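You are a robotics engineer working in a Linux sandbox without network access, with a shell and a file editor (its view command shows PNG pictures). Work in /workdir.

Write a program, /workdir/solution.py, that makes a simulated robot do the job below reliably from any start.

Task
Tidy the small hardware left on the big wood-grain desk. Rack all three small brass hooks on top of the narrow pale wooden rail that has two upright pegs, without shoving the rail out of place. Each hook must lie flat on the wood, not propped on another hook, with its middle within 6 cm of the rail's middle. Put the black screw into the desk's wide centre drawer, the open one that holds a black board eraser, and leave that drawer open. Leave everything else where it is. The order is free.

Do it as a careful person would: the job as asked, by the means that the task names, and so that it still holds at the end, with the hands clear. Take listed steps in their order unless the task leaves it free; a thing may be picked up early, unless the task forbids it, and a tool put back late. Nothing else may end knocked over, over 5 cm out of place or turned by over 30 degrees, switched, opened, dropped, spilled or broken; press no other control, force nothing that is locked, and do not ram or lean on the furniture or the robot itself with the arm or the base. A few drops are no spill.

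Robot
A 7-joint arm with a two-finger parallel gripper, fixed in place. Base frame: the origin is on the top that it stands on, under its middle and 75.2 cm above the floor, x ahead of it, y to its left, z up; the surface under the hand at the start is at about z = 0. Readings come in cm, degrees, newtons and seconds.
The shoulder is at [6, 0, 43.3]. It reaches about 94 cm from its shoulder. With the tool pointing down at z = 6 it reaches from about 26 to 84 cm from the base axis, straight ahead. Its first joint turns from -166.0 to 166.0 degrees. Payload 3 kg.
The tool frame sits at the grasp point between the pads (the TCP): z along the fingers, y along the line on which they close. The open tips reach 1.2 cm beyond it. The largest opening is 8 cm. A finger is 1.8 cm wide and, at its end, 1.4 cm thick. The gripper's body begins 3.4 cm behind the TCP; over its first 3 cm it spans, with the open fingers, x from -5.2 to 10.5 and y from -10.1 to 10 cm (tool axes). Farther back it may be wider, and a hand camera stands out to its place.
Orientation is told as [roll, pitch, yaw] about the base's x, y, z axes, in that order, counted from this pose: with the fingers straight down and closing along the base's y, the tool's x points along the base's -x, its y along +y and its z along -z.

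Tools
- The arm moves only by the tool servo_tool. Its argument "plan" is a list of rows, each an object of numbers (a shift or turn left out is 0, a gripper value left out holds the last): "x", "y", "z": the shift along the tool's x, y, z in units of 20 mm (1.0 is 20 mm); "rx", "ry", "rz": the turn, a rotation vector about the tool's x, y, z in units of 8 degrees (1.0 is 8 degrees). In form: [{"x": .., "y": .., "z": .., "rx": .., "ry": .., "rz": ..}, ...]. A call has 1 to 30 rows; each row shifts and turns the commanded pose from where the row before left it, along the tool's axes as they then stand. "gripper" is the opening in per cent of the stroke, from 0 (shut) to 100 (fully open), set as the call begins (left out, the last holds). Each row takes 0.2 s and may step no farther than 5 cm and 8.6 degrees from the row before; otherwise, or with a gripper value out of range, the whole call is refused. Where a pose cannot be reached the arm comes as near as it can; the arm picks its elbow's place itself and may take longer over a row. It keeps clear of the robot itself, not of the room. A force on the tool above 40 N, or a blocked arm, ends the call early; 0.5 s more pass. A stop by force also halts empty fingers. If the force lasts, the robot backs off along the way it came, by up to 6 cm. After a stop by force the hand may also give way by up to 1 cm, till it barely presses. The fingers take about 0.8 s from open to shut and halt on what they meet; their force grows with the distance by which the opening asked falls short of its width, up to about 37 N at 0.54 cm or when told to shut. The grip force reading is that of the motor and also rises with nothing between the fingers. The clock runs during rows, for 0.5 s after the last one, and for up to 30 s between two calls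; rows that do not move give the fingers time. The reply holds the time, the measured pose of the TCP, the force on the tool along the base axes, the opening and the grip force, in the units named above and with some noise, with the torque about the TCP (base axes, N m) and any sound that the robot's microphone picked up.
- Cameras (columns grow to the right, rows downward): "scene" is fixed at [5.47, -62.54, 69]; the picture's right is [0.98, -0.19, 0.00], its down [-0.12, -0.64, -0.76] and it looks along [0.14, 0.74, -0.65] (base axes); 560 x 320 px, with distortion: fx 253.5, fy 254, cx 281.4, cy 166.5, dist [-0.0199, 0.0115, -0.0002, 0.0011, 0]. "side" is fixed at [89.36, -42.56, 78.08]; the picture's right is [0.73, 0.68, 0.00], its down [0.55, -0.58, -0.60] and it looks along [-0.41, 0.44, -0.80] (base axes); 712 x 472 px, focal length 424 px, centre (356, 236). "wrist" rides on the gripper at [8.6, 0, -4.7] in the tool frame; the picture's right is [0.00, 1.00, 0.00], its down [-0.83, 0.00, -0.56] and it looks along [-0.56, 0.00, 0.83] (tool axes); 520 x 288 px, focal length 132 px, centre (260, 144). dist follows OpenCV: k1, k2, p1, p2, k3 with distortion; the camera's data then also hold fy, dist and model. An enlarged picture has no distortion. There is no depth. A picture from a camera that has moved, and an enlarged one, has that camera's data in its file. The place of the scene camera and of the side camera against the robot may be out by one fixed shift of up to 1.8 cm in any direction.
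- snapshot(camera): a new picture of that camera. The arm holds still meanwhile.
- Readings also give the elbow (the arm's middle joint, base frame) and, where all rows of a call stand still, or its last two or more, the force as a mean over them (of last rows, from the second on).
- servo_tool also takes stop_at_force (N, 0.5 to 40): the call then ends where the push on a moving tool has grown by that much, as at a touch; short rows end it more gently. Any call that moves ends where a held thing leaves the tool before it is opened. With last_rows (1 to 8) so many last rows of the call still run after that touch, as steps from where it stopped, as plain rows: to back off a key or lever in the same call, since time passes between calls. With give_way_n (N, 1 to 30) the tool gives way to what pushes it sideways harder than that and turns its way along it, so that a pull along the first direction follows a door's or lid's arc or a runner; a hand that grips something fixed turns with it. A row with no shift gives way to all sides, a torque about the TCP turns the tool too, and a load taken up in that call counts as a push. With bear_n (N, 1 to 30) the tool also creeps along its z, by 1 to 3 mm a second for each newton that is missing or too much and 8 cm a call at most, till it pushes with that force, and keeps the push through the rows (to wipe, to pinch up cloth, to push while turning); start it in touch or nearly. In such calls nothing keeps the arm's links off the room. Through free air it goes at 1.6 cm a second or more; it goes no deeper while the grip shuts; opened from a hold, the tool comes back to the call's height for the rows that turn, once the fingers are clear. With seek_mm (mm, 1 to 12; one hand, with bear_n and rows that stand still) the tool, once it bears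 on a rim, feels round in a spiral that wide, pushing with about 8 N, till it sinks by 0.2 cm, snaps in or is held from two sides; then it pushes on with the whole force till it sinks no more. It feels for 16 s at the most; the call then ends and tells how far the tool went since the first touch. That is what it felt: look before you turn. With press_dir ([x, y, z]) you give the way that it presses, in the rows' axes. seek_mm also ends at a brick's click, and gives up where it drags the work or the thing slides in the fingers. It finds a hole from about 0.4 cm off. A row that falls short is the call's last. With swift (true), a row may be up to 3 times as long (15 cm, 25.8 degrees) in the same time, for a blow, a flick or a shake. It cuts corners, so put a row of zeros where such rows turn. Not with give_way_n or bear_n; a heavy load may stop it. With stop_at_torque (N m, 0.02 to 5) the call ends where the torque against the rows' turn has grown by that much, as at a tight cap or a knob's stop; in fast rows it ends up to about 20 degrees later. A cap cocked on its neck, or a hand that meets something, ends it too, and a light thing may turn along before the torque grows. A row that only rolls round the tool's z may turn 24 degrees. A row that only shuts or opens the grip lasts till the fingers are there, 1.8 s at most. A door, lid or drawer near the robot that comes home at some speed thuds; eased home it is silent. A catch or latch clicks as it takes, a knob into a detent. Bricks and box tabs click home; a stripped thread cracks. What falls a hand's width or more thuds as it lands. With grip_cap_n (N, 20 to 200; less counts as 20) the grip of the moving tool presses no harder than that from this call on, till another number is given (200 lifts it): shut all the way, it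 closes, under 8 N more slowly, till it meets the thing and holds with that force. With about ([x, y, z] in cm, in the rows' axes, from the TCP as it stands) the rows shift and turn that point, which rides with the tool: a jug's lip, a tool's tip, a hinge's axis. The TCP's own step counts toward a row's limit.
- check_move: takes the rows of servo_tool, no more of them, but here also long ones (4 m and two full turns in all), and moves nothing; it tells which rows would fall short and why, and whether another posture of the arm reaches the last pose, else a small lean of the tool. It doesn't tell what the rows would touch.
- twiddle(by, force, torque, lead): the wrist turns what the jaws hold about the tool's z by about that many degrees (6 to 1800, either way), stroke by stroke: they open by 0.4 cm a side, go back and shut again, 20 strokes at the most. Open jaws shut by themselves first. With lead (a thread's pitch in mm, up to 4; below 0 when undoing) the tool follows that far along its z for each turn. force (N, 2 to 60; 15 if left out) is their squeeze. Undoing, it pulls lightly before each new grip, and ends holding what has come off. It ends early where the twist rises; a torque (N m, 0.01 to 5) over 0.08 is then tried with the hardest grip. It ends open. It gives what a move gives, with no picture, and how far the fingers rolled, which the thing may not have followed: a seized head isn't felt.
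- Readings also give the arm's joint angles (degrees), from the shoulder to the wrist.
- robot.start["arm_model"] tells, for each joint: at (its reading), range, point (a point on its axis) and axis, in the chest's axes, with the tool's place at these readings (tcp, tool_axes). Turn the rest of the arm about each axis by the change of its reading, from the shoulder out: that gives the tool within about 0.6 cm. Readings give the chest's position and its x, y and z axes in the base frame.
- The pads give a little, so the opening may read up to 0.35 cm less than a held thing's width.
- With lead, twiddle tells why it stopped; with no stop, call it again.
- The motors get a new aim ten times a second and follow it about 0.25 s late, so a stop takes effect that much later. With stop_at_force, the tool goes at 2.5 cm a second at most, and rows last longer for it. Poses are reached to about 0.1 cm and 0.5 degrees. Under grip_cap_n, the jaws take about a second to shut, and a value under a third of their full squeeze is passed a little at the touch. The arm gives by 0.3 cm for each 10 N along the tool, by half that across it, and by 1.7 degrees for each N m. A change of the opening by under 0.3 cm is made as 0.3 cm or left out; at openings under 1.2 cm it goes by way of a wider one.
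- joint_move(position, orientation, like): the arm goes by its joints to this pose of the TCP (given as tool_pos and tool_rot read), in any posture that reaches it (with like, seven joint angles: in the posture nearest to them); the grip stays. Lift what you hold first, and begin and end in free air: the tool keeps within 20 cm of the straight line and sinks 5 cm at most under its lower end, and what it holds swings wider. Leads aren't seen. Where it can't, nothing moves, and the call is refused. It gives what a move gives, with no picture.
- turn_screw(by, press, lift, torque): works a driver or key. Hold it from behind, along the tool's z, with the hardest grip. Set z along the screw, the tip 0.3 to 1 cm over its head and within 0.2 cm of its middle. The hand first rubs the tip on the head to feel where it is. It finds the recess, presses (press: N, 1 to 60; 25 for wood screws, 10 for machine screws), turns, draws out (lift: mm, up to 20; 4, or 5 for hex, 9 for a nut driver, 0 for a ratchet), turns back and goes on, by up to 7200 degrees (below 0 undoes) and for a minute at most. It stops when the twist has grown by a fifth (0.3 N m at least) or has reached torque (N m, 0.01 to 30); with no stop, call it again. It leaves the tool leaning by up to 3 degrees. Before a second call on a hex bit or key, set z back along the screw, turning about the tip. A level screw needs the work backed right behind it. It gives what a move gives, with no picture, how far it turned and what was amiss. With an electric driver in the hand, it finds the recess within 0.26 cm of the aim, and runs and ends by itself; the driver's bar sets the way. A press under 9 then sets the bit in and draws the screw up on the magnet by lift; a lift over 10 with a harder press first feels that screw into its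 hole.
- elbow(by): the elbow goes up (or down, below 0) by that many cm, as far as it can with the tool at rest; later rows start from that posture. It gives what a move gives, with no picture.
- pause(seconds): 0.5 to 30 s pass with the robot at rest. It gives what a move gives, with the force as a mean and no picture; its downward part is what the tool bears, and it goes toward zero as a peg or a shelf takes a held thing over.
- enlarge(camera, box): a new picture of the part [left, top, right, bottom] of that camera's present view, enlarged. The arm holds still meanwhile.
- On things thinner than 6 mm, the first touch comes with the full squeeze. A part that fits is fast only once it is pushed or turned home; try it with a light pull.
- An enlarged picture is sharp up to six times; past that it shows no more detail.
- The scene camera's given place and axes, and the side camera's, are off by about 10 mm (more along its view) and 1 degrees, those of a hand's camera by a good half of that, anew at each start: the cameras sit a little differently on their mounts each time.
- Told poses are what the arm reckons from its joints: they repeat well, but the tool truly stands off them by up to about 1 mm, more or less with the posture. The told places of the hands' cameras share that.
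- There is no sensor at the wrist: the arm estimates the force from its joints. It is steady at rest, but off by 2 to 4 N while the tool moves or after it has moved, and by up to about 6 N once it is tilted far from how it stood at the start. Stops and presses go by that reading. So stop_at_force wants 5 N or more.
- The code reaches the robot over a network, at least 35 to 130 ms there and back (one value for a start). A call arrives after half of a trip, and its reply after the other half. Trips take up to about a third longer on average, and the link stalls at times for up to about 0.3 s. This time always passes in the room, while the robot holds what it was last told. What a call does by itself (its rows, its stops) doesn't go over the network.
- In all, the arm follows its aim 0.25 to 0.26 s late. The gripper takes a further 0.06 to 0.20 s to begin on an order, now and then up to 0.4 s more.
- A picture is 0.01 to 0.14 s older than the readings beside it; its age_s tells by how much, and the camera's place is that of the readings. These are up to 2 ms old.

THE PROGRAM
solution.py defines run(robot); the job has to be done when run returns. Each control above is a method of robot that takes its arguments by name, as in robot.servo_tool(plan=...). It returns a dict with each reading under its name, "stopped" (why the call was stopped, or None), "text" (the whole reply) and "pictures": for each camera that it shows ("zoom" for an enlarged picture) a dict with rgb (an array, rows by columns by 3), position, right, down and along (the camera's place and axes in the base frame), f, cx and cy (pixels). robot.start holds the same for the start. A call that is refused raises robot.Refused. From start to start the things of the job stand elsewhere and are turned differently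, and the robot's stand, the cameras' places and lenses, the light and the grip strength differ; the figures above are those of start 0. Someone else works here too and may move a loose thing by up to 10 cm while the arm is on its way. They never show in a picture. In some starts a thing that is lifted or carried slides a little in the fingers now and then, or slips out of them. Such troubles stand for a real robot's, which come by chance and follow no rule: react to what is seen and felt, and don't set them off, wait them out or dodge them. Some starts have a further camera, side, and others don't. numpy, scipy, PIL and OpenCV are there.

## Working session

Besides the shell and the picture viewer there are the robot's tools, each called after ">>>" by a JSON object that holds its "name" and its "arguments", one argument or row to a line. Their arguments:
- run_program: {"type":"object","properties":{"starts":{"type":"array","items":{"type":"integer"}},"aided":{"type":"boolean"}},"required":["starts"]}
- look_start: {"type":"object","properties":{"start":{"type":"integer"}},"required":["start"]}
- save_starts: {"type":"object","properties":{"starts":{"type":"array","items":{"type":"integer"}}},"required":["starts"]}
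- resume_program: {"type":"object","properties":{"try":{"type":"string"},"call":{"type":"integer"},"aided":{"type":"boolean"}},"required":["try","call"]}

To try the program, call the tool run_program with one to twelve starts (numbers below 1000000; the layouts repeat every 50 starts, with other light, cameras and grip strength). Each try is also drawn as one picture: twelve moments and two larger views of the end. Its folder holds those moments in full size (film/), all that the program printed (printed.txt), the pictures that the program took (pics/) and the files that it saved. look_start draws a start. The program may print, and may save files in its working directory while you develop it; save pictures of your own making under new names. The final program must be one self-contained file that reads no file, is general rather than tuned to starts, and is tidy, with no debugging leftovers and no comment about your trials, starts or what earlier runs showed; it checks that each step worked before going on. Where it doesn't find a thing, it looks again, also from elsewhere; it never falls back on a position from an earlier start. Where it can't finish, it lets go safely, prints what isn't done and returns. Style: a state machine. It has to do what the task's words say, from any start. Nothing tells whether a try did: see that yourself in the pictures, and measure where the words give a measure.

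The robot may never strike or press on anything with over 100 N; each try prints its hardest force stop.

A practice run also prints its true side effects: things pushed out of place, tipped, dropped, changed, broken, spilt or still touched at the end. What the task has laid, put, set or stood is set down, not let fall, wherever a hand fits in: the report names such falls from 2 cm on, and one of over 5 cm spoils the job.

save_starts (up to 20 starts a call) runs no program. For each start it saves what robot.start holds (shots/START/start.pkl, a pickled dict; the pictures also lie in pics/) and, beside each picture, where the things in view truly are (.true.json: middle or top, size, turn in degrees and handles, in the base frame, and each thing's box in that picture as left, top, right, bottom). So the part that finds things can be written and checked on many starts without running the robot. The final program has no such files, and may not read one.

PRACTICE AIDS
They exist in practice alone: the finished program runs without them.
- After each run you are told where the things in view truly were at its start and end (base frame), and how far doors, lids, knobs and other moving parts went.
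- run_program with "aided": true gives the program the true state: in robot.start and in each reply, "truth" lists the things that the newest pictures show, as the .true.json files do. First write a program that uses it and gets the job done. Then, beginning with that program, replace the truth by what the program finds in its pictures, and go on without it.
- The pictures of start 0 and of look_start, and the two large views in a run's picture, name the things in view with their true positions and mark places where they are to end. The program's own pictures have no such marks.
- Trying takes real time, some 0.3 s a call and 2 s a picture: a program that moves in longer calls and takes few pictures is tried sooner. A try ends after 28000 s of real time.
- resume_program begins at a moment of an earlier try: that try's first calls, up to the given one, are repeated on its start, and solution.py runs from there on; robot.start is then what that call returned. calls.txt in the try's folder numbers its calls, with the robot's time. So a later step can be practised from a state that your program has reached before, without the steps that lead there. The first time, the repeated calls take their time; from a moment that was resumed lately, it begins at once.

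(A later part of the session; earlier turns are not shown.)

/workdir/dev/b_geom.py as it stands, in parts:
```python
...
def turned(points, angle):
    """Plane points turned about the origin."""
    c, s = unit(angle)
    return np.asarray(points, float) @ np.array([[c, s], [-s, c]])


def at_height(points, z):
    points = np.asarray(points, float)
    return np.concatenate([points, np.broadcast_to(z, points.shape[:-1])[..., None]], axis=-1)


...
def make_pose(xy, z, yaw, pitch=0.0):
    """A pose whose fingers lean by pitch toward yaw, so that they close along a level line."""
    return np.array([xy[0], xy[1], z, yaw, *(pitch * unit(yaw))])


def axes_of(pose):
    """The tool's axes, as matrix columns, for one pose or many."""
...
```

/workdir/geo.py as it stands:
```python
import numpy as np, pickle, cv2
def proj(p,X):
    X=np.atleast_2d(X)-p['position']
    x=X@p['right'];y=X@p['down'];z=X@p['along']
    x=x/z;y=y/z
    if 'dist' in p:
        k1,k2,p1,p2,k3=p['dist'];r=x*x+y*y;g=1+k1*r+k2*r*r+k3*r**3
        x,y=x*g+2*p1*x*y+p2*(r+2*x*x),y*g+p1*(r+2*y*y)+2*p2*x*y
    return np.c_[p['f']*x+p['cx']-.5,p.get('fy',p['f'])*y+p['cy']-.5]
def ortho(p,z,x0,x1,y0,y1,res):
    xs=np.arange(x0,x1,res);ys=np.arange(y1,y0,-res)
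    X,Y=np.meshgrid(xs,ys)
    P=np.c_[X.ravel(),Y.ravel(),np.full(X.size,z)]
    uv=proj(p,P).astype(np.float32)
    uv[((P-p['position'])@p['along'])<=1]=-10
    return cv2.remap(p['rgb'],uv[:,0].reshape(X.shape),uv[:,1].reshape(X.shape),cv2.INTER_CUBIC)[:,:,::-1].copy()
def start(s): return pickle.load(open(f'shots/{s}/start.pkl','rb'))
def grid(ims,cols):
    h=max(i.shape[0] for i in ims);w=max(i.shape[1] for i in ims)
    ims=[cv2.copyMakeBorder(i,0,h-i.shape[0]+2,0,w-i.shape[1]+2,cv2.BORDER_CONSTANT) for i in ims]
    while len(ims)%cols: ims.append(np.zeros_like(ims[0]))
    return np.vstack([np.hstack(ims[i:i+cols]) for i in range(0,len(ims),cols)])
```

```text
truly, at the end (base frame, cm): cup hook middle [46.0, -44.8, 0.2], turned -169.0 degrees; dowel rail middle [29.2, -45.6, 1.5], turned -74.0 degrees; cup hook middle [36.4, -36.4, 0.2], turned -45.0 degrees; cup hook middle [25.3, -22.4, 0.2], turned -104.0 degrees; cabinet screw middle [3.0, -30.3, 0.5], turned 104.0 degrees; center drawer top [53.0, -24.7, -8.7], turned 135.0 degrees; left rail dowel middle [27.0, -37.9, 3.6], slid to 0.0 (shut 0.0, open 1.2); right top drawer middle [1.9, -0.2, -10.3], slid to 9.8 (shut 0.0, open 38.0); right rail dowel middle [31.4, -53.3, 3.6], slid to 0.0 (shut 0.0, open 1.2)
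truly, parts that move: left rail dowel slides from 0 (shut) to 12 (open) mm: 0 at the start, 0 to 0 on the way, 0 at the end; right rail dowel slides from 0 (shut) to 12 (open) mm: 0 at the start, 0 to 0 on the way, 0 at the end; center drawer slides from 0 (shut) to 300 (open) mm: 240 at the start, 240 to 240 on the way, 240 at the end; right top drawer slides from 0 (shut) to 380 (open) mm: 98 at the start, 98 to 98 on the way, 98 at the end
 -0. ] err [ 0.   0.  -0.1 -0.1  0.1 -0.2] q [-87. -34.  21. 139.  12.  73.  79.] sim 4.5 real 7.7
over 1.4
go [ 24.  -33.8  50.  -61.9   0.   -0. ] err [ 0.1  0.   0.   0.2 -0.1  0.2] q [-68. -32.   5. 139.   3.  73.  -3.] sim 3.2 real 4.6
over 1.6
go [ 24.  -33.8  50.   28.1   0.    0. ] err [ 0.1  0.   0.  -0.  -0.   0.2] q [-51. -32.  -9. 139.  -5.  73. -85.] sim 3.2 real 4.8
over 1.2
go [ 24.  -33.8  50.  118.1  -0.    0. ] err [-0.1 -0.1  0.  -0.1  0.1 -0. ] q [ -31.  -36.  -26.  139.  -15.   74. -166.] sim 3.2 real 4.1
over 1.5
go [ 15.2 -39.6  45.2 -76.9  -3.4  14.6] err [ 0.   0.   0.1 -0.1 -0.3 -0.3] q [-68. -16.  -8. 131.  -2.  80.   2.] sim 5.8 real 9.0
tile [184.  23.] [342. 146.] 1.3
go [ 40.1 -19.1  45.2 -29.3 -13.1   7.3] err [-0.   0.   0.2  0.2  0.2  0. ] q [-45. -20.  14. 133.   4.  81.  -4.] sim 2.4 real 3.4
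tile [240.  23.] [289. 148.] 0.9
go [ -4.   37.8  45.2 104.8   3.8 -14.5] err [ 0.1  0.1  0.1 -0.2 -0.2 -0.1] q [ 68. -23.  32. 133.  10.  82. -10.] sim 8.6 real 15.6
tile [239.  29.] [276.  95.] 0.9
go [ 48.5 -54.5  45.2 -52.   -9.2  11.8] err [ 0.1  0.  -0.   0.2  0.1 -0.2] q [-33.  46. -37.  52.  23. 104. -10.] sim 16.9 real 26.9
tile [200.  61.] [313. 172.] 0.8
go [  8.9 -69.   45.2 -87.6  -0.6  15. ] err [-0.2  0.1 -0.1 -0.3 -0.   0.3] q [-66.  48. -45.  51.  29. 106. -11.] sim 2.7 real 4.6
tile [176.  53.] [330. 172.] 1.4
go [ 60.8 -16.9  28.2  45.  -10.6 -10.6] err [ 0.   0.1  0.   0.  -0.1 -0.1] q [  4.  20. -18. 115.  -8.  54. -54.] sim 4.6 real 7.3
drawer 1.2
go [ 36.6 -43.5  20.9  16.   -9.6  -2.8] err [ 0.  -0.1 -0.1  0.3  0.1  0.3] q [-22.  23. -30. 128.   4.  36. -71.] sim 2.4 real 4.0
rail 1.5
go [  25.2  -52.1   20.9 -121.8    5.3    8.5] err [ 0.   0.1  0.  -0.3 -0.1 -0.3] q [-27.  33. -46. 119.  41.  51.  22.] sim 4.2 real 6.3
rail 0.9
go [ 46.  -44.8  12.   11.    0.    0. ] err [-0.   0.   0.1  0.1  0.  -0.1] q [-30.  40. -18. 113.  23.  30. -75.] sim 4.2 real 6.2
cup hook [188.  79.] [332. 164.] 1.4
go [ 36.4 -36.4  12.  -45.    0.   -0. ] err [-0.   0.  -0.  -0.2  0.2  0.1] q [-19.  30. -25. 137.  40.  19. -34.] sim 2.2 real 3.2
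cup hook [187.  79.] [331. 164.] 0.8
go [ 25.6 -22.7  12.   76.    0.    0. ] err [-0.  -0.1  0.   0.3 -0.1  0. ] q [ -49.   15.    2.  170.    7.   -4. -131.] sim 4.0 real 6.1
cup hook [192.  82.] [334. 165.] 1.6
go [  3.  -30.3  12.  284.    0.   -0. ] err [-0.   0.1  0.  -0.3  0.2 -0. ] q [-85.  17.   4. 164.  59.  -1. -64.] sim 4.6 real 6.5
cabinet screw [187.  79.] [331. 164.] 0.7

start 17: the program ran to its end; ended at 67 s after 36 calls; force stops 0; side effects: none; picture: runs/005_start17/film.png
truly, at the start (base frame, cm): cup hook middle [78.4, -0.1, 0.2], turned 98.0 degrees; dowel rail middle [58.4, -5.2, 1.5], turned -103.0 degrees; cup hook middle [42.8, -8.5, 0.2], turned -3.0 degrees; cup hook middle [26.5, 12.7, 0.2], turned -44.0 degrees; cabinet screw middle [25.7, 5.8, 0.5], turned 28.0 degrees; center drawer top [55.0, 20.0, -8.7], turned 180.0 degrees; left rail dowel middle [60.1, 2.6, 3.6], slid to 0.0 (shut 0.0, open 1.2); center drawer middle [55.0, 17.6, -8.2], slid to 24.0 (shut 0.0, open 30.0); board eraser middle [69.0, 22.0, -7.2], turned -172.0 degrees; AAA battery middle [77.0, 5.8, 0.5], turned 180.0 degrees; right rail dowel middle [56.6, -13.0, 3.6], slid to 0.0 (shut 0.0, open 1.2)
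truly, at the end (base frame, cm): cup hook middle [78.4, -0.1, 0.2], turned 98.0 degrees; dowel rail middle [58.4, -5.2, 1.5], turned -103.0 degrees; cup hook middle [42.8, -8.5, 0.2], turned -3.0 degrees; cup hook middle [26.5, 12.7, 0.2], turned -44.0 degrees; cabinet screw middle [25.7, 5.8, 0.5], turned 28.0 degrees; center drawer top [55.0, 20.0, -8.7], turned 180.0 degrees; left rail dowel middle [60.1, 2.6, 3.6], slid to 0.0 (shut 0.0, open 1.2); center drawer middle [55.0, 17.6, -8.2], slid to 24.0 (shut 0.0, open 30.0); right rail dowel middle [56.6, -13.0, 3.6], slid to 0.0 (shut 0.0, open 1.2); right top drawer middle [1.5, 1.2, -10.3], slid to 9.8 (shut 0.0, open 38.0); board eraser middle [69.0, 22.0, -7.2], turned -172.0 degrees; AAA battery middle [77.0, 5.8, 0.5], turned 180.0 degrees
truly, parts that move: left rail dowel slides from 0 (shut) to 12 (open) mm: 0 at the start, 0 to 0 on the way, 0 at the end; center drawer slides from 0 (shut) to 300 (open) mm: 240 at the start, 240 to 240 on the way, 240 at the end; right rail dowel slides from 0 (shut) to 12 (open) mm: 0 at the start, 0 to 0 on the way, 0 at the end; left top drawer slides from 0 (shut) to 380 (open) mm: 78 at the start, 78 to 78 on the way, 78 at the end; right top drawer slides from 0 (shut) to 380 (open) mm: 98 at the start, 98 to 98 on the way, 98 at the end
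7.4  0.   0. ] err [-0.   0.  -0.1 -0.1  0.2  0.1] q [ 30. -11.  -3. 121.  -1.  70.   1.] sim 3.2 real 4.4
over 2.0
go [ 50.4  23.   50.  117.4  -0.    0. ] err [-0.   0.   0.   0.1 -0.1 -0.3] q [ 36. -11.  -8. 120.  -2.  71. -89.] sim 3.2 real 4.6
over 1.1
go [ 50.4  23.   50.  207.4  -0.   -0. ] err [-0.   0.   0.1  0.  -0.  -0.1] q [  46.  -11.  -17.  120.   -4.   71. -177.] sim 3.2 real 4.4
over 1.6
go [ 15.4 -39.6  45.2 -76.7  -3.5  14.6] err [-0.1  0.1 -0.4 -0.1  0.4  0.5] q [-48. -18. -27. 131.  -6.  81.   6.] sim 9.6 real 14.9
tile [183.  21.] [340. 149.] 1.0
go [ 46.   -4.2  45.2  -5.9 -14.9   1.6] err [-0.   0.1 -0.3  0.2 -0.3 -0.3] q [-13. -17.   6. 132.   1.  80.  -1.] sim 3.0 real 4.6
tile [192.  23.] [314. 149.] 1.4
go [ 22.4  35.5  45.2  65.3  -6.3 -13.6] err [ 0.   0.  -0.1 -0.   0.3 -0.3] q [ 23. -24.  38. 133.  12.  82. -12.] sim 2.8 real 3.8
tile [229.  21.] [301.  68.] 0.9
go [ 74.8  -6.   45.2  -5.  -14.9   1.3] err [-0.1 -0.2 -0.4 -0.2 -0.1  0.4] q [-10.  42.   9.  52.  -5. 101.   2.] sim 3.8 real 5.3
tile [194.  57.] [319. 172.] 1.5
go [ 58.5 -44.9  45.2 -40.6 -11.4   9.8] err [ 0.   0.   0.2  0.3 -0.  -0.2] q [-39.  42.  -2.  52.   1. 102.  -1.] sim 2.7 real 3.7
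tile [174.  48.] [326. 172.] 0.9
go [  2.7 -63.3  45.2 -92.9   0.8  15. ] err [-0.1  0.2  0.1 -0.1 -0.1  0.1] q [-72.  27. -27.  78.  11.  92.  -6.] sim 3.4 real 4.9
tile [196.  75.] [328. 116.] 1.3
go [ 55.   31.1  28.2  90.   -0.  -15. ] err [ 0.1 -0.1 -0.2 -0.1 -0.2  0. ] q [  8.  24.  30. 112. -28.  60. -37.] sim 8.4 real 12.4
drawer 0.9
go [ 65.9  -6.9  20.9 -13.   -9.7   2.2] err [ 0.1 -0.   0.1 -0.2  0.   0. ] q [-14.  32.   8. 107.  -4.  52.   9.] sim 3.5 real 4.5
rail 1.2
go [ 54.8   1.6  20.9 117.7   4.7  -8.9] err [-0.  -0.1 -0.1  0.5  0.2 -0.2] q [-23.  14.  23. 140. -36.  26. -86.] sim 4.0 real 5.3
rail 0.9
go [78.4 -0.1 12.  98.  -0.   0. ] err [-0.1 -0.1 -0.  -0.4  0.2  0.2] q [-17.  58.  22.  79. -25.  47. -85.] sim 2.0 real 2.7
cup hook [188.  79.] [332. 164.] 1.1
go [42.8 -8.5 12.  -3.   0.  -0. ] err [-0.  -0.1  0.2  0.1 -0.1 -0.1] q [-15.  19.   1. 157.  -4.   4.  -7.] sim 3.6 real 4.8
cup hook [190.  79.] [332. 163.] 0.7
go [ 31.5  15.8  12.  136.   -0.    0. ] err [ 0.   0.  -0.   0.1  0.1 -0.1] q [ 25.  17.  -7. 164. -57.  -2. -60.] sim 4.4 real 5.8
cup hook [238.  92.] [376. 170.] 1.1
go [34.8  8.5 12.  28.   0.   0. ] err [ 0.   0.  -0.1 -0.1 -0.2  0.2] q [ 16.  16.  -3. 169. -14.  -5.  -2.] sim 3.5 real 4.4
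cabinet screw [175.   0.] [391. 109.] 0.7

start 30: the program ran to its end; ended at 67 s after 36 calls; force stops 0; side effects: none; picture: runs/005_start30/film.png
truly, at the start (base frame, cm): cup hook middle [90.9, -11.6, 0.2], turned 166.0 degrees; dowel rail middle [67.2, -11.6, 1.5], turned -41.0 degrees; cup hook middle [63.8, 4.4, 0.2], turned -58.0 degrees; cup hook middle [49.9, 0.7, 0.2], turned -78.0 degrees; cabinet screw middle [48.7, -18.2, 0.5], turned 41.0 degrees; center drawer top [50.0, 25.0, -8.7], turned 180.0 degrees; left rail dowel middle [61.2, -6.4, 3.6], slid to 0.0 (shut 0.0, open 1.2); right rail dowel middle [73.2, -16.9, 3.6], slid to 0.0 (shut 0.0, open 1.2); center drawer middle [50.0, 22.7, -8.2], slid to 24.0 (shut 0.0, open 30.0); board eraser middle [64.0, 27.0, -7.2], turned -172.0 degrees; AAA battery middle [88.8, -2.0, 0.5], turned 180.0 degrees
truly, at the end (base frame, cm): cup hook middle [90.9, -11.6, 0.2], turned 166.0 degrees; dowel rail middle [67.2, -11.6, 1.5], turned -41.0 degrees; cup hook middle [63.8, 4.4, 0.2], turned -58.0 degrees; cup hook middle [49.9, 0.7, 0.2], turned -78.0 degrees; cabinet screw middle [48.7, -18.2, 0.5], turned 41.0 degrees; center drawer top [50.0, 25.0, -8.7], turned 180.0 degrees; left rail dowel middle [61.2, -6.4, 3.6], slid to 0.0 (shut 0.0, open 1.2); right rail dowel middle [73.2, -16.9, 3.6], slid to 0.0 (shut 0.0, open 1.2); AAA battery middle [88.8, -2.0, 0.5], turned 180.0 degrees
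truly, parts that move: left rail dowel slides from 0 (shut) to 12 (open) mm: 0 at the start, 0 to 0 on the way, 0 at the end; right rail dowel slides from 0 (shut) to 12 (open) mm: 0 at the start, 0 to 0 on the way, 0 at the end; center drawer slides from 0 (shut) to 300 (open) mm: 240 at the start, 240 to 240 on the way, 240 at the end; left top drawer slides from 0 (shut) to 380 (open) mm: 78 at the start, 78 to 78 on the way, 78 at the end
.   0. ] err [ 0.   0.1  0.   0.2  0.4 -0.1] q [  8. -11.  -4. 121.  -1.  70.   0.] sim 3.4 real 5.0
over 1.8
go [55.8  3.5 50.  94.  -0.   0. ] err [-0.   0.   0.  -0.2 -0.2  0.1] q [ 14. -11. -10. 120.  -2.  71. -88.] sim 3.4 real 4.6
over 1.1
go [ 55.8   3.5  50.  184.   -0.   -0. ] err [ 0.  -0.   0.  -0.1 -0.1 -0.2] q [  21.  -11.  -16.  120.   -3.   71. -177.] sim 3.4 real 5.2
over 1.8
go [ 15.  -39.3  45.2 -77.1  -3.4  14.6] err [ 0.  -0.  -0.2  0.1 -0.1 -0. ] q [-53. -18. -22. 131.  -6.  81.   5.] sim 8.6 real 13.9
tile [181.  22.] [339. 148.] 1.0
go [ 46.   -2.3  45.2  -3.2 -15.    0.8] err [ 0.   0.   0.2 -0.1 -0.1  0.3] q [-17. -18.  13. 131.   4.  81.  -3.] sim 3.3 real 4.8
tile [184.  21.] [322. 145.] 1.5
go [ 21.7  35.8  45.2  66.3  -6.  -13.7] err [-0.1 -0.1 -0.2  0.1  0.2 -0.3] q [ 17. -27.  44. 133.  15.  83. -15.] sim 3.1 real 4.5
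tile [217.  16.] [310.  92.] 0.9
go [ 75.   -3.6  45.2  -2.9 -15.    0.8] err [-0.  -0.  -0.1  0.2  0.3  0.2] q [-12.  42.  16.  53.  -9. 101.   4.] sim 3.9 real 6.3
tile [186.  51.] [329. 171.] 1.5
go [ 60.  -43.1  45.2 -38.6 -11.7   9.4] err [-0.1  0.1  0.1 -0.1 -0.1  0.1] q [-41.  41.   4.  52.  -2. 102.   1.] sim 3.0 real 4.4
tile [173.  44.] [317. 172.] 0.9
go [  3.1 -60.4  45.2 -92.8   0.7  15. ] err [-0.1  0.2  0.1  0.   0.3 -0.1] q [-76.  20. -20.  88.   6.  89.  -4.] sim 3.7 real 6.1
tile [202.  85.] [321. 109.] 1.6
go [ 50.   36.1  28.2  90.   -0.  -15. ] err [ 0.2 -0.1 -0.4 -0.1 -0.6 -0.2] q [  7.  25.  38. 112. -29.  62. -29.] sim 9.1 real 15.0
drawer 1.1
go [72.2 -5.8 20.9 49.  -6.6 -7.5] err [ 0.  -0.1  0.1 -0.1  0.3  0.1] q [-19.  41.  18.  94. -24.  56. -38.] sim 2.9 real 4.6
rail 1.8
go [ 67.6 -19.2  20.9 -86.7  -0.6  10. ] err [ 0.   0.2 -0.  -0.   0.   0. ] q [-20.  35.   1. 102.  12.  48.  59.] sim 4.4 real 6.2
rail 1.2
go [ 79.3 -10.   12.  346.    0.   -0. ] err [-0.  -0.  -0.1  0.  -0.2 -0. ] q [-15.  60.   9.  73. -11.  48.  12.] sim 2.8 real 4.2
cup hook [216. 156.] [320. 205.] 1.8
go [ 63.8   4.4  12.  122.   -0.    0. ] err [-0.  -0.  -0.   0.   0.2 -0.2] q [-32.  44.  34. 116. -45.  34. -88.] sim 4.4 real 6.4
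cup hook [188.  80.] [332. 164.] 0.9
go [ 49.9   0.7  12.  102.   -0.    0. ] err [ 0.   0.   0.  -0.   0.   0.3] q [-36.  28.  28. 143. -48.  17. -67.] sim 1.6 real 2.1
cup hook [188.  78.] [333. 163.] 1.5
go [ 48.7 -18.2  12.   41.    0.    0. ] err [-0.  -0.1  0.  -0.1 -0.3  0.2] q [-45.  27.  17. 140. -29.  16. -43.] sim 2.6 real 3.8
cabinet screw [188.  80.] [331. 164.] 1.0

start 33: the program ran to its end; ended at 67 s after 38 calls; force stops 0; side effects: none; picture: runs/005_start33/film.png
truly, at the start (base frame, cm): cup hook middle [37.6, -4.5, 0.2], turned 161.0 degrees; dowel rail middle [33.6, 41.8, 1.5], turned -105.0 degrees; cup hook middle [44.4, 35.1, 0.2], turned 52.0 degrees; cup hook middle [65.5, 45.5, 0.2], turned 70.0 degrees; cabinet screw middle [86.0, 27.4, 0.5], turned -8.0 degrees; center drawer top [81.3, -10.6, -8.7], turned 45.0 degrees; right rail dowel middle [31.6, 34.0, 3.6], slid to 0.0 (shut 0.0, open 1.2); left rail dowel middle [35.6, 49.5, 3.6], slid to 0.0 (shut 0.0, open 1.2); AAA battery middle [33.3, 6.3, 0.5], turned 45.0 degrees
truly, at the end (base frame, cm): cup hook middle [37.6, -4.5, 0.2], turned 161.0 degrees; dowel rail middle [33.6, 41.8, 1.5], turned -105.0 degrees; cup hook middle [44.4, 35.1, 0.2], turned 52.0 degrees; cup hook middle [65.5, 45.5, 0.2], turned 70.0 degrees; cabinet screw middle [86.0, 27.4, 0.5], turned -8.0 degrees; center drawer top [81.3, -10.6, -8.7], turned 45.0 degrees; center drawer middle [79.7, -9.0, -8.2], slid to 24.0 (shut 0.0, open 30.0); right top drawer middle [105.9, 40.5, -10.3], slid to 9.8 (shut 0.0, open 38.0)
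truly, parts that move: right rail dowel slides from 0 (shut) to 12 (open) mm: 0 at the start, 0 to 0 on the way, 0 at the end; left rail dowel slides from 0 (shut) to 12 (open) mm: 0 at the start, 0 to 0 on the way, 0 at the end; center drawer slides from 0 (shut) to 300 (open) mm: 240 at the start, 240 to 240 on the way, 240 at the end; left top drawer slides from 0 (shut) to 380 (open) mm: 78 at the start, 78 to 78 on the way, 78 at the end; right top drawer slides from 0 (shut) to 380 (open) mm: 98 at the start, 98 to 98 on the way, 98 at the end
.    0. ] err [-0.   0.  -0.   0.1  0.2 -0.1] q [ 58. -23. -18. 131.  -8.  71. -84.] sim 3.2 real 4.2
over 1.2
go [ 40.4  26.8  50.  217.9  -0.   -0. ] err [-0.1  0.   0.  -0.  -0.2 -0.1] q [  74.  -26.  -31.  131.  -14.   72. -168.] sim 3.3 real 3.9
over 1.5
go [ 17.3 -38.5  45.2 -73.6  -4.2  14.4] err [-0.1  0.1  0.   0.   0.1  0.1] q [-33. -22. -37. 131. -11.  82.  11.] sim 10.2 real 14.1
tile [185.  25.] [334. 149.] 0.8
go [ 46.9   0.   45.2   0.  -15.   -0. ] err [ 0.1 -0.1 -0.2 -0.2 -0.1 -0.1] q [  2. -15.  -2. 130.  -1.  80.   1.] sim 3.1 real 4.3
tile [181.  18.] [340. 146.] 1.2
go [ 25.   34.2  45.2  60.9  -7.3 -13.1] err [-0.1 -0.   0.  -0.1 -0.1 -0.1] q [ 32. -21.  26. 133.   8.  81.  -8.] sim 2.7 real 3.8
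tile [212.  24.] [313. 151.] 0.9
go [ 57.1  46.5  45.2  42.3 -11.1 -10.1] err [ 0.1  0.1 -0.1  0.1  0.  -0. ] q [ 32.  43.  20.  51. -12. 103.   5.] sim 2.5 real 3.2
tile [190.  54.] [327. 172.] 1.3
go [ 74.6   8.3  45.2   6.9 -14.9  -1.8] err [-0.1  0.1 -0.   0.   0.1 -0.1] q [  3.  41.   7.  52.  -4. 101.   2.] sim 3.4 real 4.1
tile [171.  53.] [318. 171.] 0.9
go [ 48.1 -43.9  45.2 -46.1 -10.4  10.8] err [-0.2 -0.  -0.1 -0.3  0.1  0.1] q [-32.  20. -18.  86.   5.  89.  -4.] sim 3.4 real 4.3
tile [200.  83.] [320. 109.] 1.2
go [ 19.6 -63.9  45.2 -77.9  -3.1  14.7] err [ 0.2 -0.2  0.   0.2 -0.1  0.2] q [-58.  34. -30.  69.  14.  96.  -8.] sim 3.2 real 3.5
tile [227.  76.] [287. 125.] 0.8
go [ 76.1 -16.2  28.2 -45.  -10.6  10.6] err [-0.  -0.  -0.2 -0.4 -0.1 -0.1] q [-12.  50.  -5.  64.  11.  80.  27.] sim 4.2 real 5.2
drawer 1.3
go [ 26.2  43.8  20.9 165.    9.7  -2.6] err [-0.2 -0.3  0.   0.3 -0.1  0.1] q [ 28.  16.  36. 140. -39.  31. -68.] sim 7.4 real 9.6
rail 0.8
go [40.4 45.2 20.9 26.5 -8.9 -4.5] err [-0.   0.   0.1 -0.1  0.3 -0.2] q [ 35.  27.  17. 116.  -6.  47.  29.] sim 4.2 real 5.0
rail 0.8
go [ 37.6  -4.5  12.  341.    0.   -0. ] err [ 0.1 -0.  -0.2 -0.  -0.1  0.3] q [ -9.  16.   0. 166.  -1.  -3.  12.] sim 3.2 real 4.2
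cup hook [187.  79.] [332. 164.] 0.7
go [44.4 35.1 12.  52.   0.   0. ] err [-0.1  0.1 -0.   0.1  0.1 -0.2] q [ 31.  31.  10. 130. -16.  20.   2.] sim 3.0 real 3.5
cup hook [188.  79.] [332. 164.] 1.2
go [64.8 45.  12.  70.   0.   0. ] err [ 0.1 -0.  -0.   0.2 -0.2  0.2] q [ 27.  60.  14.  73. -16.  49. -25.] sim 1.8 real 2.2
cup hook [186.  86.] [326. 167.] 0.7
go [76. 24. 12. -8.  0. -0.] err [-0.1 -0.1  0.1 -0.2 -0.2 -0.1] q [20. 59. -1. 74.  1. 48. 27.] sim 2.9 real 3.4
cabinet screw [237. 145.] [346. 199.] 0.8
```

```bash
cd /workdir; ls runs; cat runs/*_start17/printed.txt
```

```text
003_start0
004_start1
005_start0
005_start1
005_start10
005_start12
005_start14
005_start17
005_start2
005_start3
005_start30
005_start33
005_start5
005_start7
go [ 50.4  23.   50.  -62.6   0.   -0. ] err [-0.   0.   0.1  0.  -0.2  0.1] q [ 25. -11.   2. 120.   1.  70.  90.] sim 2.4 real 3.4
over 2.5
go [50.4 23.  50.  27.4  0.   0. ] err [-0.   0.  -0.1 -0.1  0.2  0.1] q [ 30. -11.  -3. 121.  -1.  70.   1.] sim 3.2 real 4.4
over 2.0
go [ 50.4  23.   50.  117.4  -0.    0. ] err [-0.   0.   0.   0.1 -0.1 -0.3] q [ 36. -11.  -8. 120.  -2.  71. -89.] sim 3.2 real 4.6
over 1.1
go [ 50.4  23.   50.  207.4  -0.   -0. ] err [-0.   0.   0.1  0.  -0.  -0.1] q [  46.  -11.  -17.  120.   -4.   71. -177.] sim 3.2 real 4.4
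over 1.6
go [ 15.4 -39.6  45.2 -76.7  -3.5  14.6] err [-0.1  0.1 -0.4 -0.1  0.4  0.5] q [-48. -18. -27. 131.  -6.  81.   6.] sim 9.6 real 14.9
tile [183.  21.] [340. 149.] 1.0
go [ 46.   -4.2  45.2  -5.9 -14.9   1.6] err [-0.   0.1 -0.3  0.2 -0.3 -0.3] q [-13. -17.   6. 132.   1.  80.  -1.] sim 3.0 real 4.6
tile [192.  23.] [314. 149.] 1.4
go [ 22.4  35.5  45.2  65.3  -6.3 -13.6] err [ 0.   0.  -0.1 -0.   0.3 -0.3] q [ 23. -24.  38. 133.  12.  82. -12.] sim 2.8 real 3.8
tile [229.  21.] [301.  68.] 0.9
go [ 74.8  -6.   45.2  -5.  -14.9   1.3] err [-0.1 -0.2 -0.4 -0.2 -0.1  0.4] q [-10.  42.   9.  52.  -5. 101.   2.] sim 3.8 real 5.3
tile [194.  57.] [319. 172.] 1.5
go [ 58.5 -44.9  45.2 -40.6 -11.4   9.8] err [ 0.   0.   0.2  0.3 -0.  -0.2] q [-39.  42.  -2.  52.   1. 102.  -1.] sim 2.7 real 3.7
tile [174.  48.] [326. 172.] 0.9
go [  2.7 -63.3  45.2 -92.9   0.8  15. ] err [-0.1  0.2  0.1 -0.1 -0.1  0.1] q [-72.  27. -27.  78.  11.  92.  -6.] sim 3.4 real 4.9
tile [196.  75.] [328. 116.] 1.3
go [ 55.   31.1  28.2  90.   -0.  -15. ] err [ 0.1 -0.1 -0.2 -0.1 -0.2  0. ] q [  8.  24.  30. 112. -28.  60. -37.] sim 8.4 real 12.4
drawer 0.9
go [ 65.9  -6.9  20.9 -13.   -9.7   2.2] err [ 0.1 -0.   0.1 -0.2  0.   0. ] q [-14.  32.   8. 107.  -4.  52.   9.] sim 3.5 real 4.5
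rail 1.2
go [ 54.8   1.6  20.9 117.7   4.7  -8.9] err [-0.  -0.1 -0.1  0.5  0.2 -0.2] q [-23.  14.  23. 140. -36.  26. -86.] sim 4.0 real 5.3
rail 0.9
go [78.4 -0.1 12.  98.  -0.   0. ] err [-0.1 -0.1 -0.  -0.4  0.2  0.2] q [-17.  58.  22.  79. -25.  47. -85.] sim 2.0 real 2.7
cup hook [188.  79.] [332. 164.] 1.1
go [42.8 -8.5 12.  -3.   0.  -0. ] err [-0.  -0.1  0.2  0.1 -0.1 -0.1] q [-15.  19.   1. 157.  -4.   4.  -7.] sim 3.6 real 4.8
cup hook [190.  79.] [332. 163.] 0.7
go [ 31.5  15.8  12.  136.   -0.    0. ] err [ 0.   0.  -0.   0.1  0.1 -0.1] q [ 25.  17.  -7. 164. -57.  -2. -60.] sim 4.4 real 5.8
cup hook [238.  92.] [376. 170.] 1.1
go [34.8  8.5 12.  28.   0.   0. ] err [ 0.   0.  -0.1 -0.1 -0.2  0.2] q [ 16.  16.  -3. 169. -14.  -5.  -2.] sim 3.5 real 4.4
cabinet screw [175.   0.] [391. 109.] 0.7
```

```bash
cd /workdir; cat > data.py <<'E'
import json,glob,cv2,numpy as np,os
def loadpic(path):
    p=json.load(open(path[:-4]+'.json'))
    for k in('position','right','down','along'): p[k]=np.array(p[k])
    p['rgb']=cv2.imread(path)[:,:,::-1].copy(); return p
def pics(run):
    return [f for f in sorted(glob.glob(f'{run}/pics/*.png')) if not os.path.basename(f).startswith('000_')]
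def load(run):
    tags=json.load(open(f'{run}/tags.json'))
    return [(t[0],loadpic(f)) for t,f in zip(tags,pics(run))]
def truth(s):
    return json.load(open(f'/workdir/shots/{s%50}/all.json'))
RUNS={int(r.split('start')[1]):r for r in glob.glob('/workdir/runs/005_*')}
E
python3 -c "
from data import *; from geo import grid
ims=[]
for s in (10,5,17):
    d=load(RUNS[s]); t=[p for k,p in d if k=='tile']
    ims+=[p['rgb'][:,:,::-1] for p in [d[1][1],t[2 if s!=17 else 1],t[4 if s!=17 else 3]]+[p for k,p in d if k=='drawer']+[p for k,p in d if k=='rail'][:1]+[d[-2][1]]]
cv2.imwrite('view/a.png',grid(ims,3))
"
```

```text
(no output)
```

View /workdir/view/a.png

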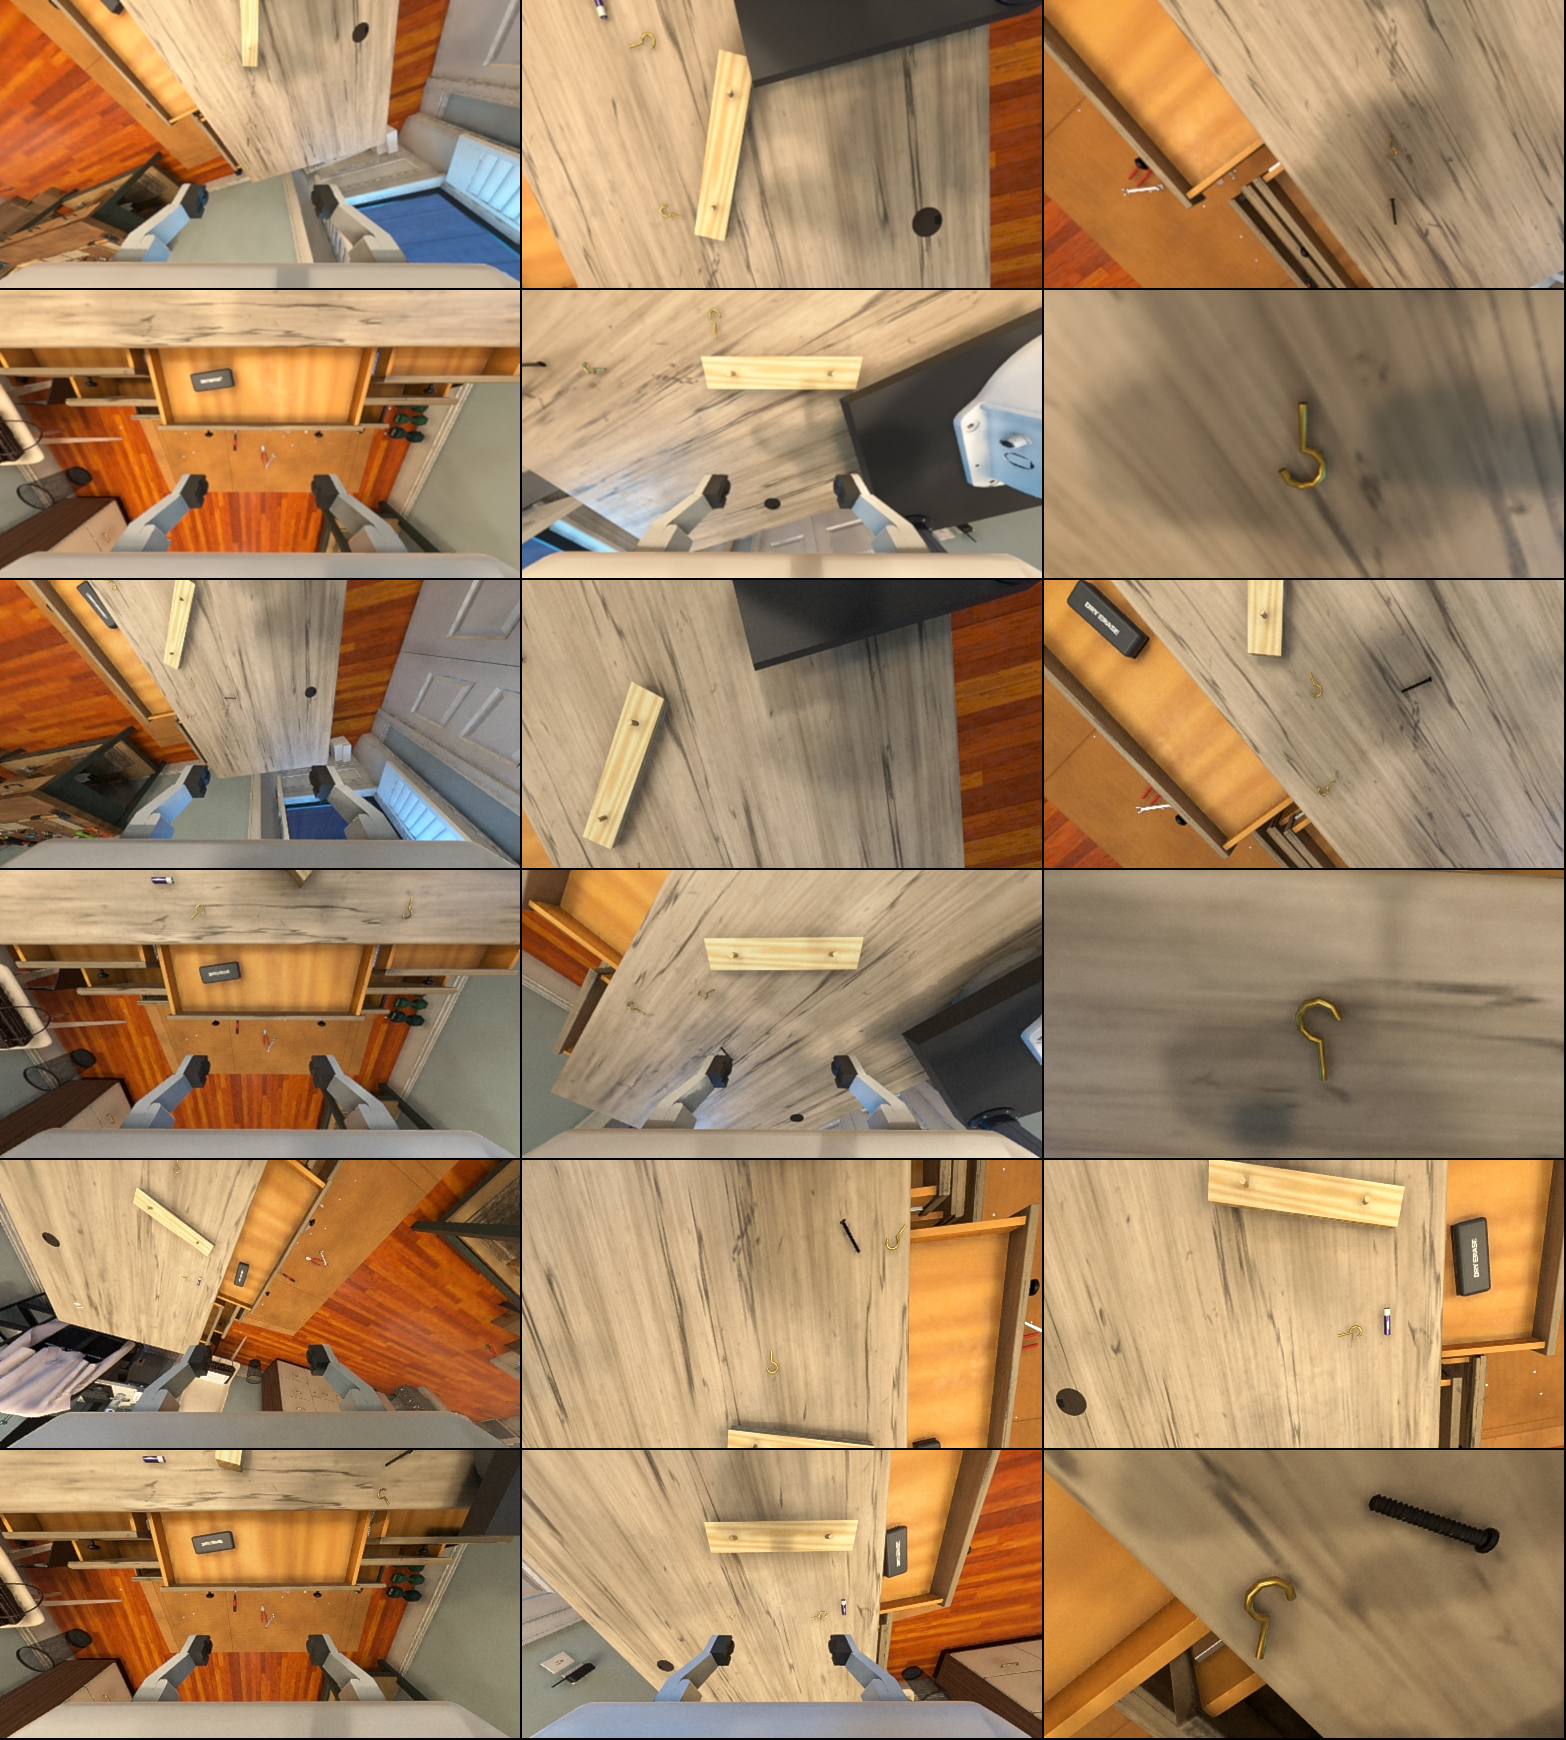

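```bash
cd /workdir/dev; cat > c_cam.py <<'E'
# ---------------------------------------------------------------------------- the hand and its camera

LENS = np.array([8.6, 0.0, -4.7])
LENS_AXES = np.array([[0.0, -0.829, -0.559], [1.0, 0.0, 0.0], [0.0, -0.559, 0.829]])
TIP = 1.25          # how far the fingertips reach beyond the tool's point
PAD_HALF = 0.9      # half a finger's width
FULL_OPENING = 8.0
HAND_BOXES = [      # (low corner, high corner) in tool axes
    ((-3.2, -10.3, -10.2), (3.2, 10.3, -3.4)),      # body
    ((-5.3, -2.0, -8.5), (0.0, 2.0, -3.4)),         # block behind the fingers
    ((0.0, -2.2, -9.5), (11.2, 2.2, -3.6)),         # camera on its stalk
    ((-5.0, -10.0, -20.0), (5.0, 5.0, -10.2)),      # wrist
]


def finger_boxes(opening):
    gap = opening / 2
    boxes = []
    for half, thick, low, high in ((PAD_HALF, 1.45, -0.7, TIP), (1.1, 2.7, -3.4, -0.7)):
        boxes.append(((-half, gap, low), (half, gap + thick, high)))
        boxes.append(((-half, -gap - thick, low), (half, -gap, high)))
    return boxes


def corners(box):
    return np.array(list(itertools.product(*zip(*box))))


def lens_pose(xy, z, yaw, pitch):
    """The tool pose that puts the camera at this place."""
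    pose = make_pose(xy, z, yaw, pitch)
    pose[:3] -= axes_of(pose) @ LENS
    return pose


class Mount:
    """How the camera truly sits against its told place: a shift and a turn in its own axes."""

    def __init__(self):
        self.error = np.zeros(6)

    def correct(self, position, axes, error=None):
        error = self.error if error is None else error
        return position + axes @ error[:3], axes @ Rotation.from_rotvec(error[3:], degrees=True).as_matrix()


class Grid:
    """A level raster of places: rows run along its own x, columns along its own y."""

    def __init__(self, centre, half, cell, angle=0.0):
        self.centre, self.cell, self.angle = np.asarray(centre[:2], float), cell, angle
        self.middle = np.round(np.broadcast_to(half, 2) / cell).astype(int)
        self.shape = tuple(2 * self.middle + 1)

    def place(self, index):
        return self.centre + turned((np.asarray(index) - self.middle) * self.cell, self.angle)

    def index(self, xy):
        return turned(np.asarray(xy)[..., :2] - self.centre, -self.angle) / self.cell + self.middle

    def places(self):
        return self.place(np.moveaxis(np.indices(self.shape), 0, -1))


class View:
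    """One picture of the hand camera, with the geometry to measure in it."""

    def __init__(self, picture, mount, opening):
        self.rgb = np.ascontiguousarray(picture["rgb"])
        self.f = picture["f"]
        self.centre = np.array([picture["cx"], picture["cy"]]) - 0.5
        self.told = (np.array(picture["position"], float),
                     np.column_stack([picture[k] for k in ("right", "down", "along")]))
        self.mount, self.opening = mount, opening
        self.tool_axes = self.told[1] @ LENS_AXES.T
        self.tool_position = self.told[0] - self.tool_axes @ LENS

    @property
    def position(self):
        return self.mount.correct(*self.told)[0]

    def pixels(self, points):
        position, axes = self.mount.correct(*self.told)
        local = (points - position) @ axes
        return self.centre + self.f * local[..., :2] / np.maximum(local[..., 2:], 1e-2)

    def on_plane(self, pixels, z, error=None):
        position, axes = self.mount.correct(*self.told, error)
        rays = at_height((pixels - self.centre) / self.f, 1.0) @ axes.T
        return (position + rays * ((z - position[2]) / rays[..., 2:]))[..., :2]

    def unblocked(self, margin):
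        """The pixels that the hand, grown by a margin, leaves free."""
        mask = np.full(self.rgb.shape[:2], 255, np.uint8)
        for low, high in finger_boxes(self.opening) + HAND_BOXES[:1]:
            box = corners((np.array(low) - margin, np.array(high) + margin))
            outline = self.pixels(self.tool_position + box @ self.tool_axes.T)
            cv2.fillConvexPoly(mask, cv2.convexHull(np.clip(outline, -2e4, 2e4).astype(np.int32)), 0)
        return mask

    def sample(self, points, margin=0.5):
        """The colours seen at a 2-D array of points, and which of the points are in sight."""
        where = np.clip(self.pixels(points), -99, 9999).astype(np.float32)
        colour = cv2.remap(self.rgb, where, None, cv2.INTER_LINEAR, borderMode=cv2.BORDER_REPLICATE)
        seen = cv2.remap(self.unblocked(margin), where, None, cv2.INTER_LINEAR) == 255
        return colour.astype(np.float32), seen

    def from_above(self, grid, z, slant=62.0):
        """The level plane at z as if seen from straight above."""
        places, position = grid.places(), self.position
        colour, seen = self.sample(at_height(places, z))
        near = np.linalg.norm(places - position[:2], axis=-1) < (position[2] - z) * np.tan(np.radians(slant))
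        return colour, seen & near

    def footprint(self, z, slant=62.0):
        """The middle and the half size of the part of the plane at z that the picture shows."""
        height, width = self.rgb.shape[:2]
        border = np.array(list(itertools.product(np.linspace(0, width, 9), np.linspace(0, height, 9))))
        position, axes = self.mount.correct(*self.told)
        rays = at_height((border - self.centre) / self.f, 1.0) @ axes.T
        drop = np.maximum(-rays[:, 2:], np.linalg.norm(rays[:, :2], axis=1, keepdims=True) / np.tan(np.radians(slant)))
        places = position[:2] + rays[:, :2] / drop * (position[2] - z)
        return (places.max(0) + places.min(0)) / 2, (places.max(0) - places.min(0)) / 2


def blur(image, sigma):
    return cv2.GaussianBlur(image, (0, 0), sigma)


def brightness(colour):
    return np.log(colour.mean(axis=-1) + 6.0)


def grain_ties(views, slack):
    """Marks of the desk's grain that two views share: (view, view, pixels in one, pixels in the other)."""
    grid = Grid((35.0, 0.0), (75.0, 100.0), 0.3)
    patch, search = 10, int(slack / grid.cell) + 1
    edge = patch + search
    maps = []
    for view in views:
        colour, seen = view.from_above(grid, 0.0, slant=55.0)
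        light = brightness(colour)
        desk_like = (yellowness(blur(colour, 1.5)) < 0.55) & (blur(light, 4.0) > 4.0)
        usable = cv2.erode((seen & desk_like).astype(np.uint8), np.ones((2 * patch + 1,) * 2, np.uint8))
        usable[:edge], usable[-edge:], usable[:, :edge], usable[:, -edge:] = 0, 0, 0, 0
        maps.append((blur(light, 0.9) - blur(light, 4.0), usable))
    ties = []
    for i, j in itertools.combinations(range(len(views)), 2):
        (first, first_usable), (second, second_usable) = maps[i], maps[j]
        shared = first_usable & second_usable
        marks = cv2.goodFeaturesToTrack(first, 40, 0.1, 12, mask=shared, blockSize=9) if shared.any() else None
        pairs = []
        for c, r in [] if marks is None else marks[:, 0].astype(int):
            score = cv2.matchTemplate(second[r - edge:r + edge + 1, c - edge:c + edge + 1],
                                      first[r - patch:r + patch + 1, c - patch:c + patch + 1], cv2.TM_CCOEFF_NORMED)
            a, b = np.unravel_index(score.argmax(), score.shape)
            if score[a, b] < 0.75 or min(a, b) == 0 or max(a, b) == 2 * search:
                continue
            near = score[a - 1:a + 2, b - 1:b + 2].astype(float)
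            slope = np.array([near[2, 1] - near[0, 1], near[1, 2] - near[1, 0]]) / 2
            cross = (near[2, 2] + near[0, 0] - near[0, 2] - near[2, 0]) / 4
            curve = np.array([[near[2, 1] + near[0, 1] - 2 * near[1, 1], cross],
                              [cross, near[1, 2] + near[1, 0] - 2 * near[1, 1]]])
            if np.linalg.eigvalsh(curve)[1] < -0.01:
                pairs.append([(r, c), np.array([r + a, c + b]) - search - np.linalg.solve(curve, slope)])
        if pairs:
            places = at_height(grid.place(np.array(pairs)), 0.0)
            ties.append((views[i], views[j], views[i].pixels(places[:, 0]), views[j].pixels(places[:, 1])))
    return ties


def calibrate(mount, views):
    """Set the mount so that all views agree on where the desk's grain lies; returns how many ties do."""
    agreeing = 0
    for slack, scales in ((4.0, (1.0, 0.3)), (1.2, (0.1,))):
        ties = grain_ties(views, slack)
        if not ties:
            break

        def misfit(error):
            gaps = [a.on_plane(pa, 0.0, error) - b.on_plane(pb, 0.0, error) for a, b, pa, pb in ties]
            return np.concatenate([np.concatenate(gaps).ravel(), 0.05 * error])

        for scale in scales:
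            fit = optimize.least_squares(misfit, mount.error, loss="cauchy", f_scale=scale)
            mount.error = fit.x
        agreeing = int((np.linalg.norm(fit.fun[:-6].reshape(-1, 2), axis=1) < 0.25).sum())
    return agreeing


E
cat > d_vis.py <<'E'
def yellowness(colour):
    return np.log((colour[..., 0] + colour[..., 1] + 16.0) / (2 * colour[..., 2] + 16.0))
E
cd ..; cat > lib.py <<'E'
import glob
exec(''.join(open(f).read() for f in sorted(glob.glob('/workdir/dev/[a-d]_*.py'))))
from data import *
from geo import grid as montage
np.set_printoptions(precision=2,suppress=True,linewidth=200)
E
cat > t_cal.py <<'E'
from lib import *
import time,pickle
out={}
for s in sorted(RUNS):
    d=load(RUNS[s]); res=[]
    for kinds in (('over',),('over','drawer','rail'),('over','drawer','rail','tile')):
        m=Mount(); vs=[View(p,m,8.0) for k,p in d if k in kinds]
        t=time.time(); n=calibrate(m,vs); res.append(f'{m.error} n={n} {time.time()-t:.1f}s')
    print(s,' | '.join(res)); out[s]=m.error
pickle.dump(out,open('mounts.pkl','wb'))
E
python3 t_cal.py
```

```text
0 [  0.35 -22.44  48.57   8.32  -6.13   2.  ] n=31 0.5s | [ 0.7   0.79  0.21 -0.02 -0.19  0.21] n=59 1.0s | [ 0.71  0.79  0.1  -0.06 -0.27  0.35] n=242 2.2s
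1 [  0.13 -21.92  47.01   5.97  -1.76  -0.48] n=4 0.5s | [-0.05  0.12  0.18  0.73 -0.16 -0.22] n=41 0.9s | [-0.04  0.07  0.18  0.66 -0.19 -0.18] n=131 1.9s
2 [ -0.03 -19.97  41.8   -0.15   0.01  -0.9 ] n=33 0.4s | [-0.5  -0.57 -0.8   0.26  0.25 -0.21] n=71 0.8s | [-0.5  -0.56 -0.81  0.26  0.24 -0.18] n=203 1.8s
3 [ -0.06 -21.62  46.4    2.47   0.45   0.24] n=18 0.4s | [-0.15 -0.07 -0.15  0.33  0.37 -0.12] n=32 0.8s | [-0.11 -0.08 -0.12  0.36  0.29 -0.03] n=76 1.8s
5 [  0.44 -12.8   27.9    0.75  -1.13  -0.63] n=7 0.4s | [ 0.13  0.11 -0.88 -0.33 -0.35 -0.05] n=60 0.9s | [ 0.08  0.04 -0.83 -0.38 -0.33  0.04] n=150 2.0s
7 [ -0.11 -22.29  46.26  -1.81  -0.    -0.53] n=5 0.4s | [-0.27 -0.45 -0.82  0.36  0.55 -0.5 ] n=66 0.8s | [-0.27 -0.42 -0.81  0.37  0.57 -0.53] n=145 1.8s
10 [ -0.19 -21.65  45.72  -0.06   1.78   0.04] n=27 0.4s | [ 0.11  0.31 -0.4  -0.06 -0.27 -0.18] n=46 0.9s | [ 0.2   0.26 -0.41 -0.13 -0.35 -0.15] n=224 2.0s
12 [ -0.05 -24.06  51.04  -0.26  -0.62  -0.71] n=36 0.5s | [ 0.1   0.25 -0.34  0.02 -0.04 -0.33] n=74 0.9s | [ 0.08  0.19 -0.33 -0.05  0.05 -0.44] n=147 1.8s
14 [ -0.13 -22.81  48.23  -1.89   0.66  -0.67] n=48 0.4s | [-0.27 -0.11  0.11 -0.02 -0.65  0.15] n=68 1.0s | [-0.28 -0.13  0.16 -0.03 -0.68  0.21] n=133 1.9s
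17 [  0.03 -21.7   45.72  -0.01  -0.56  -1.  ] n=17 0.5s | [ 0.18  0.02 -1.4  -0.02 -0.34  0.42] n=50 1.0s | [ 0.18  0.01 -1.41 -0.02 -0.27  0.3 ] n=137 1.8s
30 [ -0.08 -17.58  36.02  -1.25   0.49   0.21] n=7 0.4s | [ 0.22  0.1  -0.08  0.12  0.18  0.22] n=87 1.0s | [ 0.23  0.1  -0.1   0.11  0.2   0.16] n=218 1.9s
33 [  0.05 -21.14  45.39   2.67   0.33   1.05] n=28 0.4s | [ 0.43 -0.01  0.98 -0.36 -0.04  0.55] n=81 0.8s | [ 0.42 -0.06  1.   -0.38 -0.01  0.52] n=248 1.9s
```

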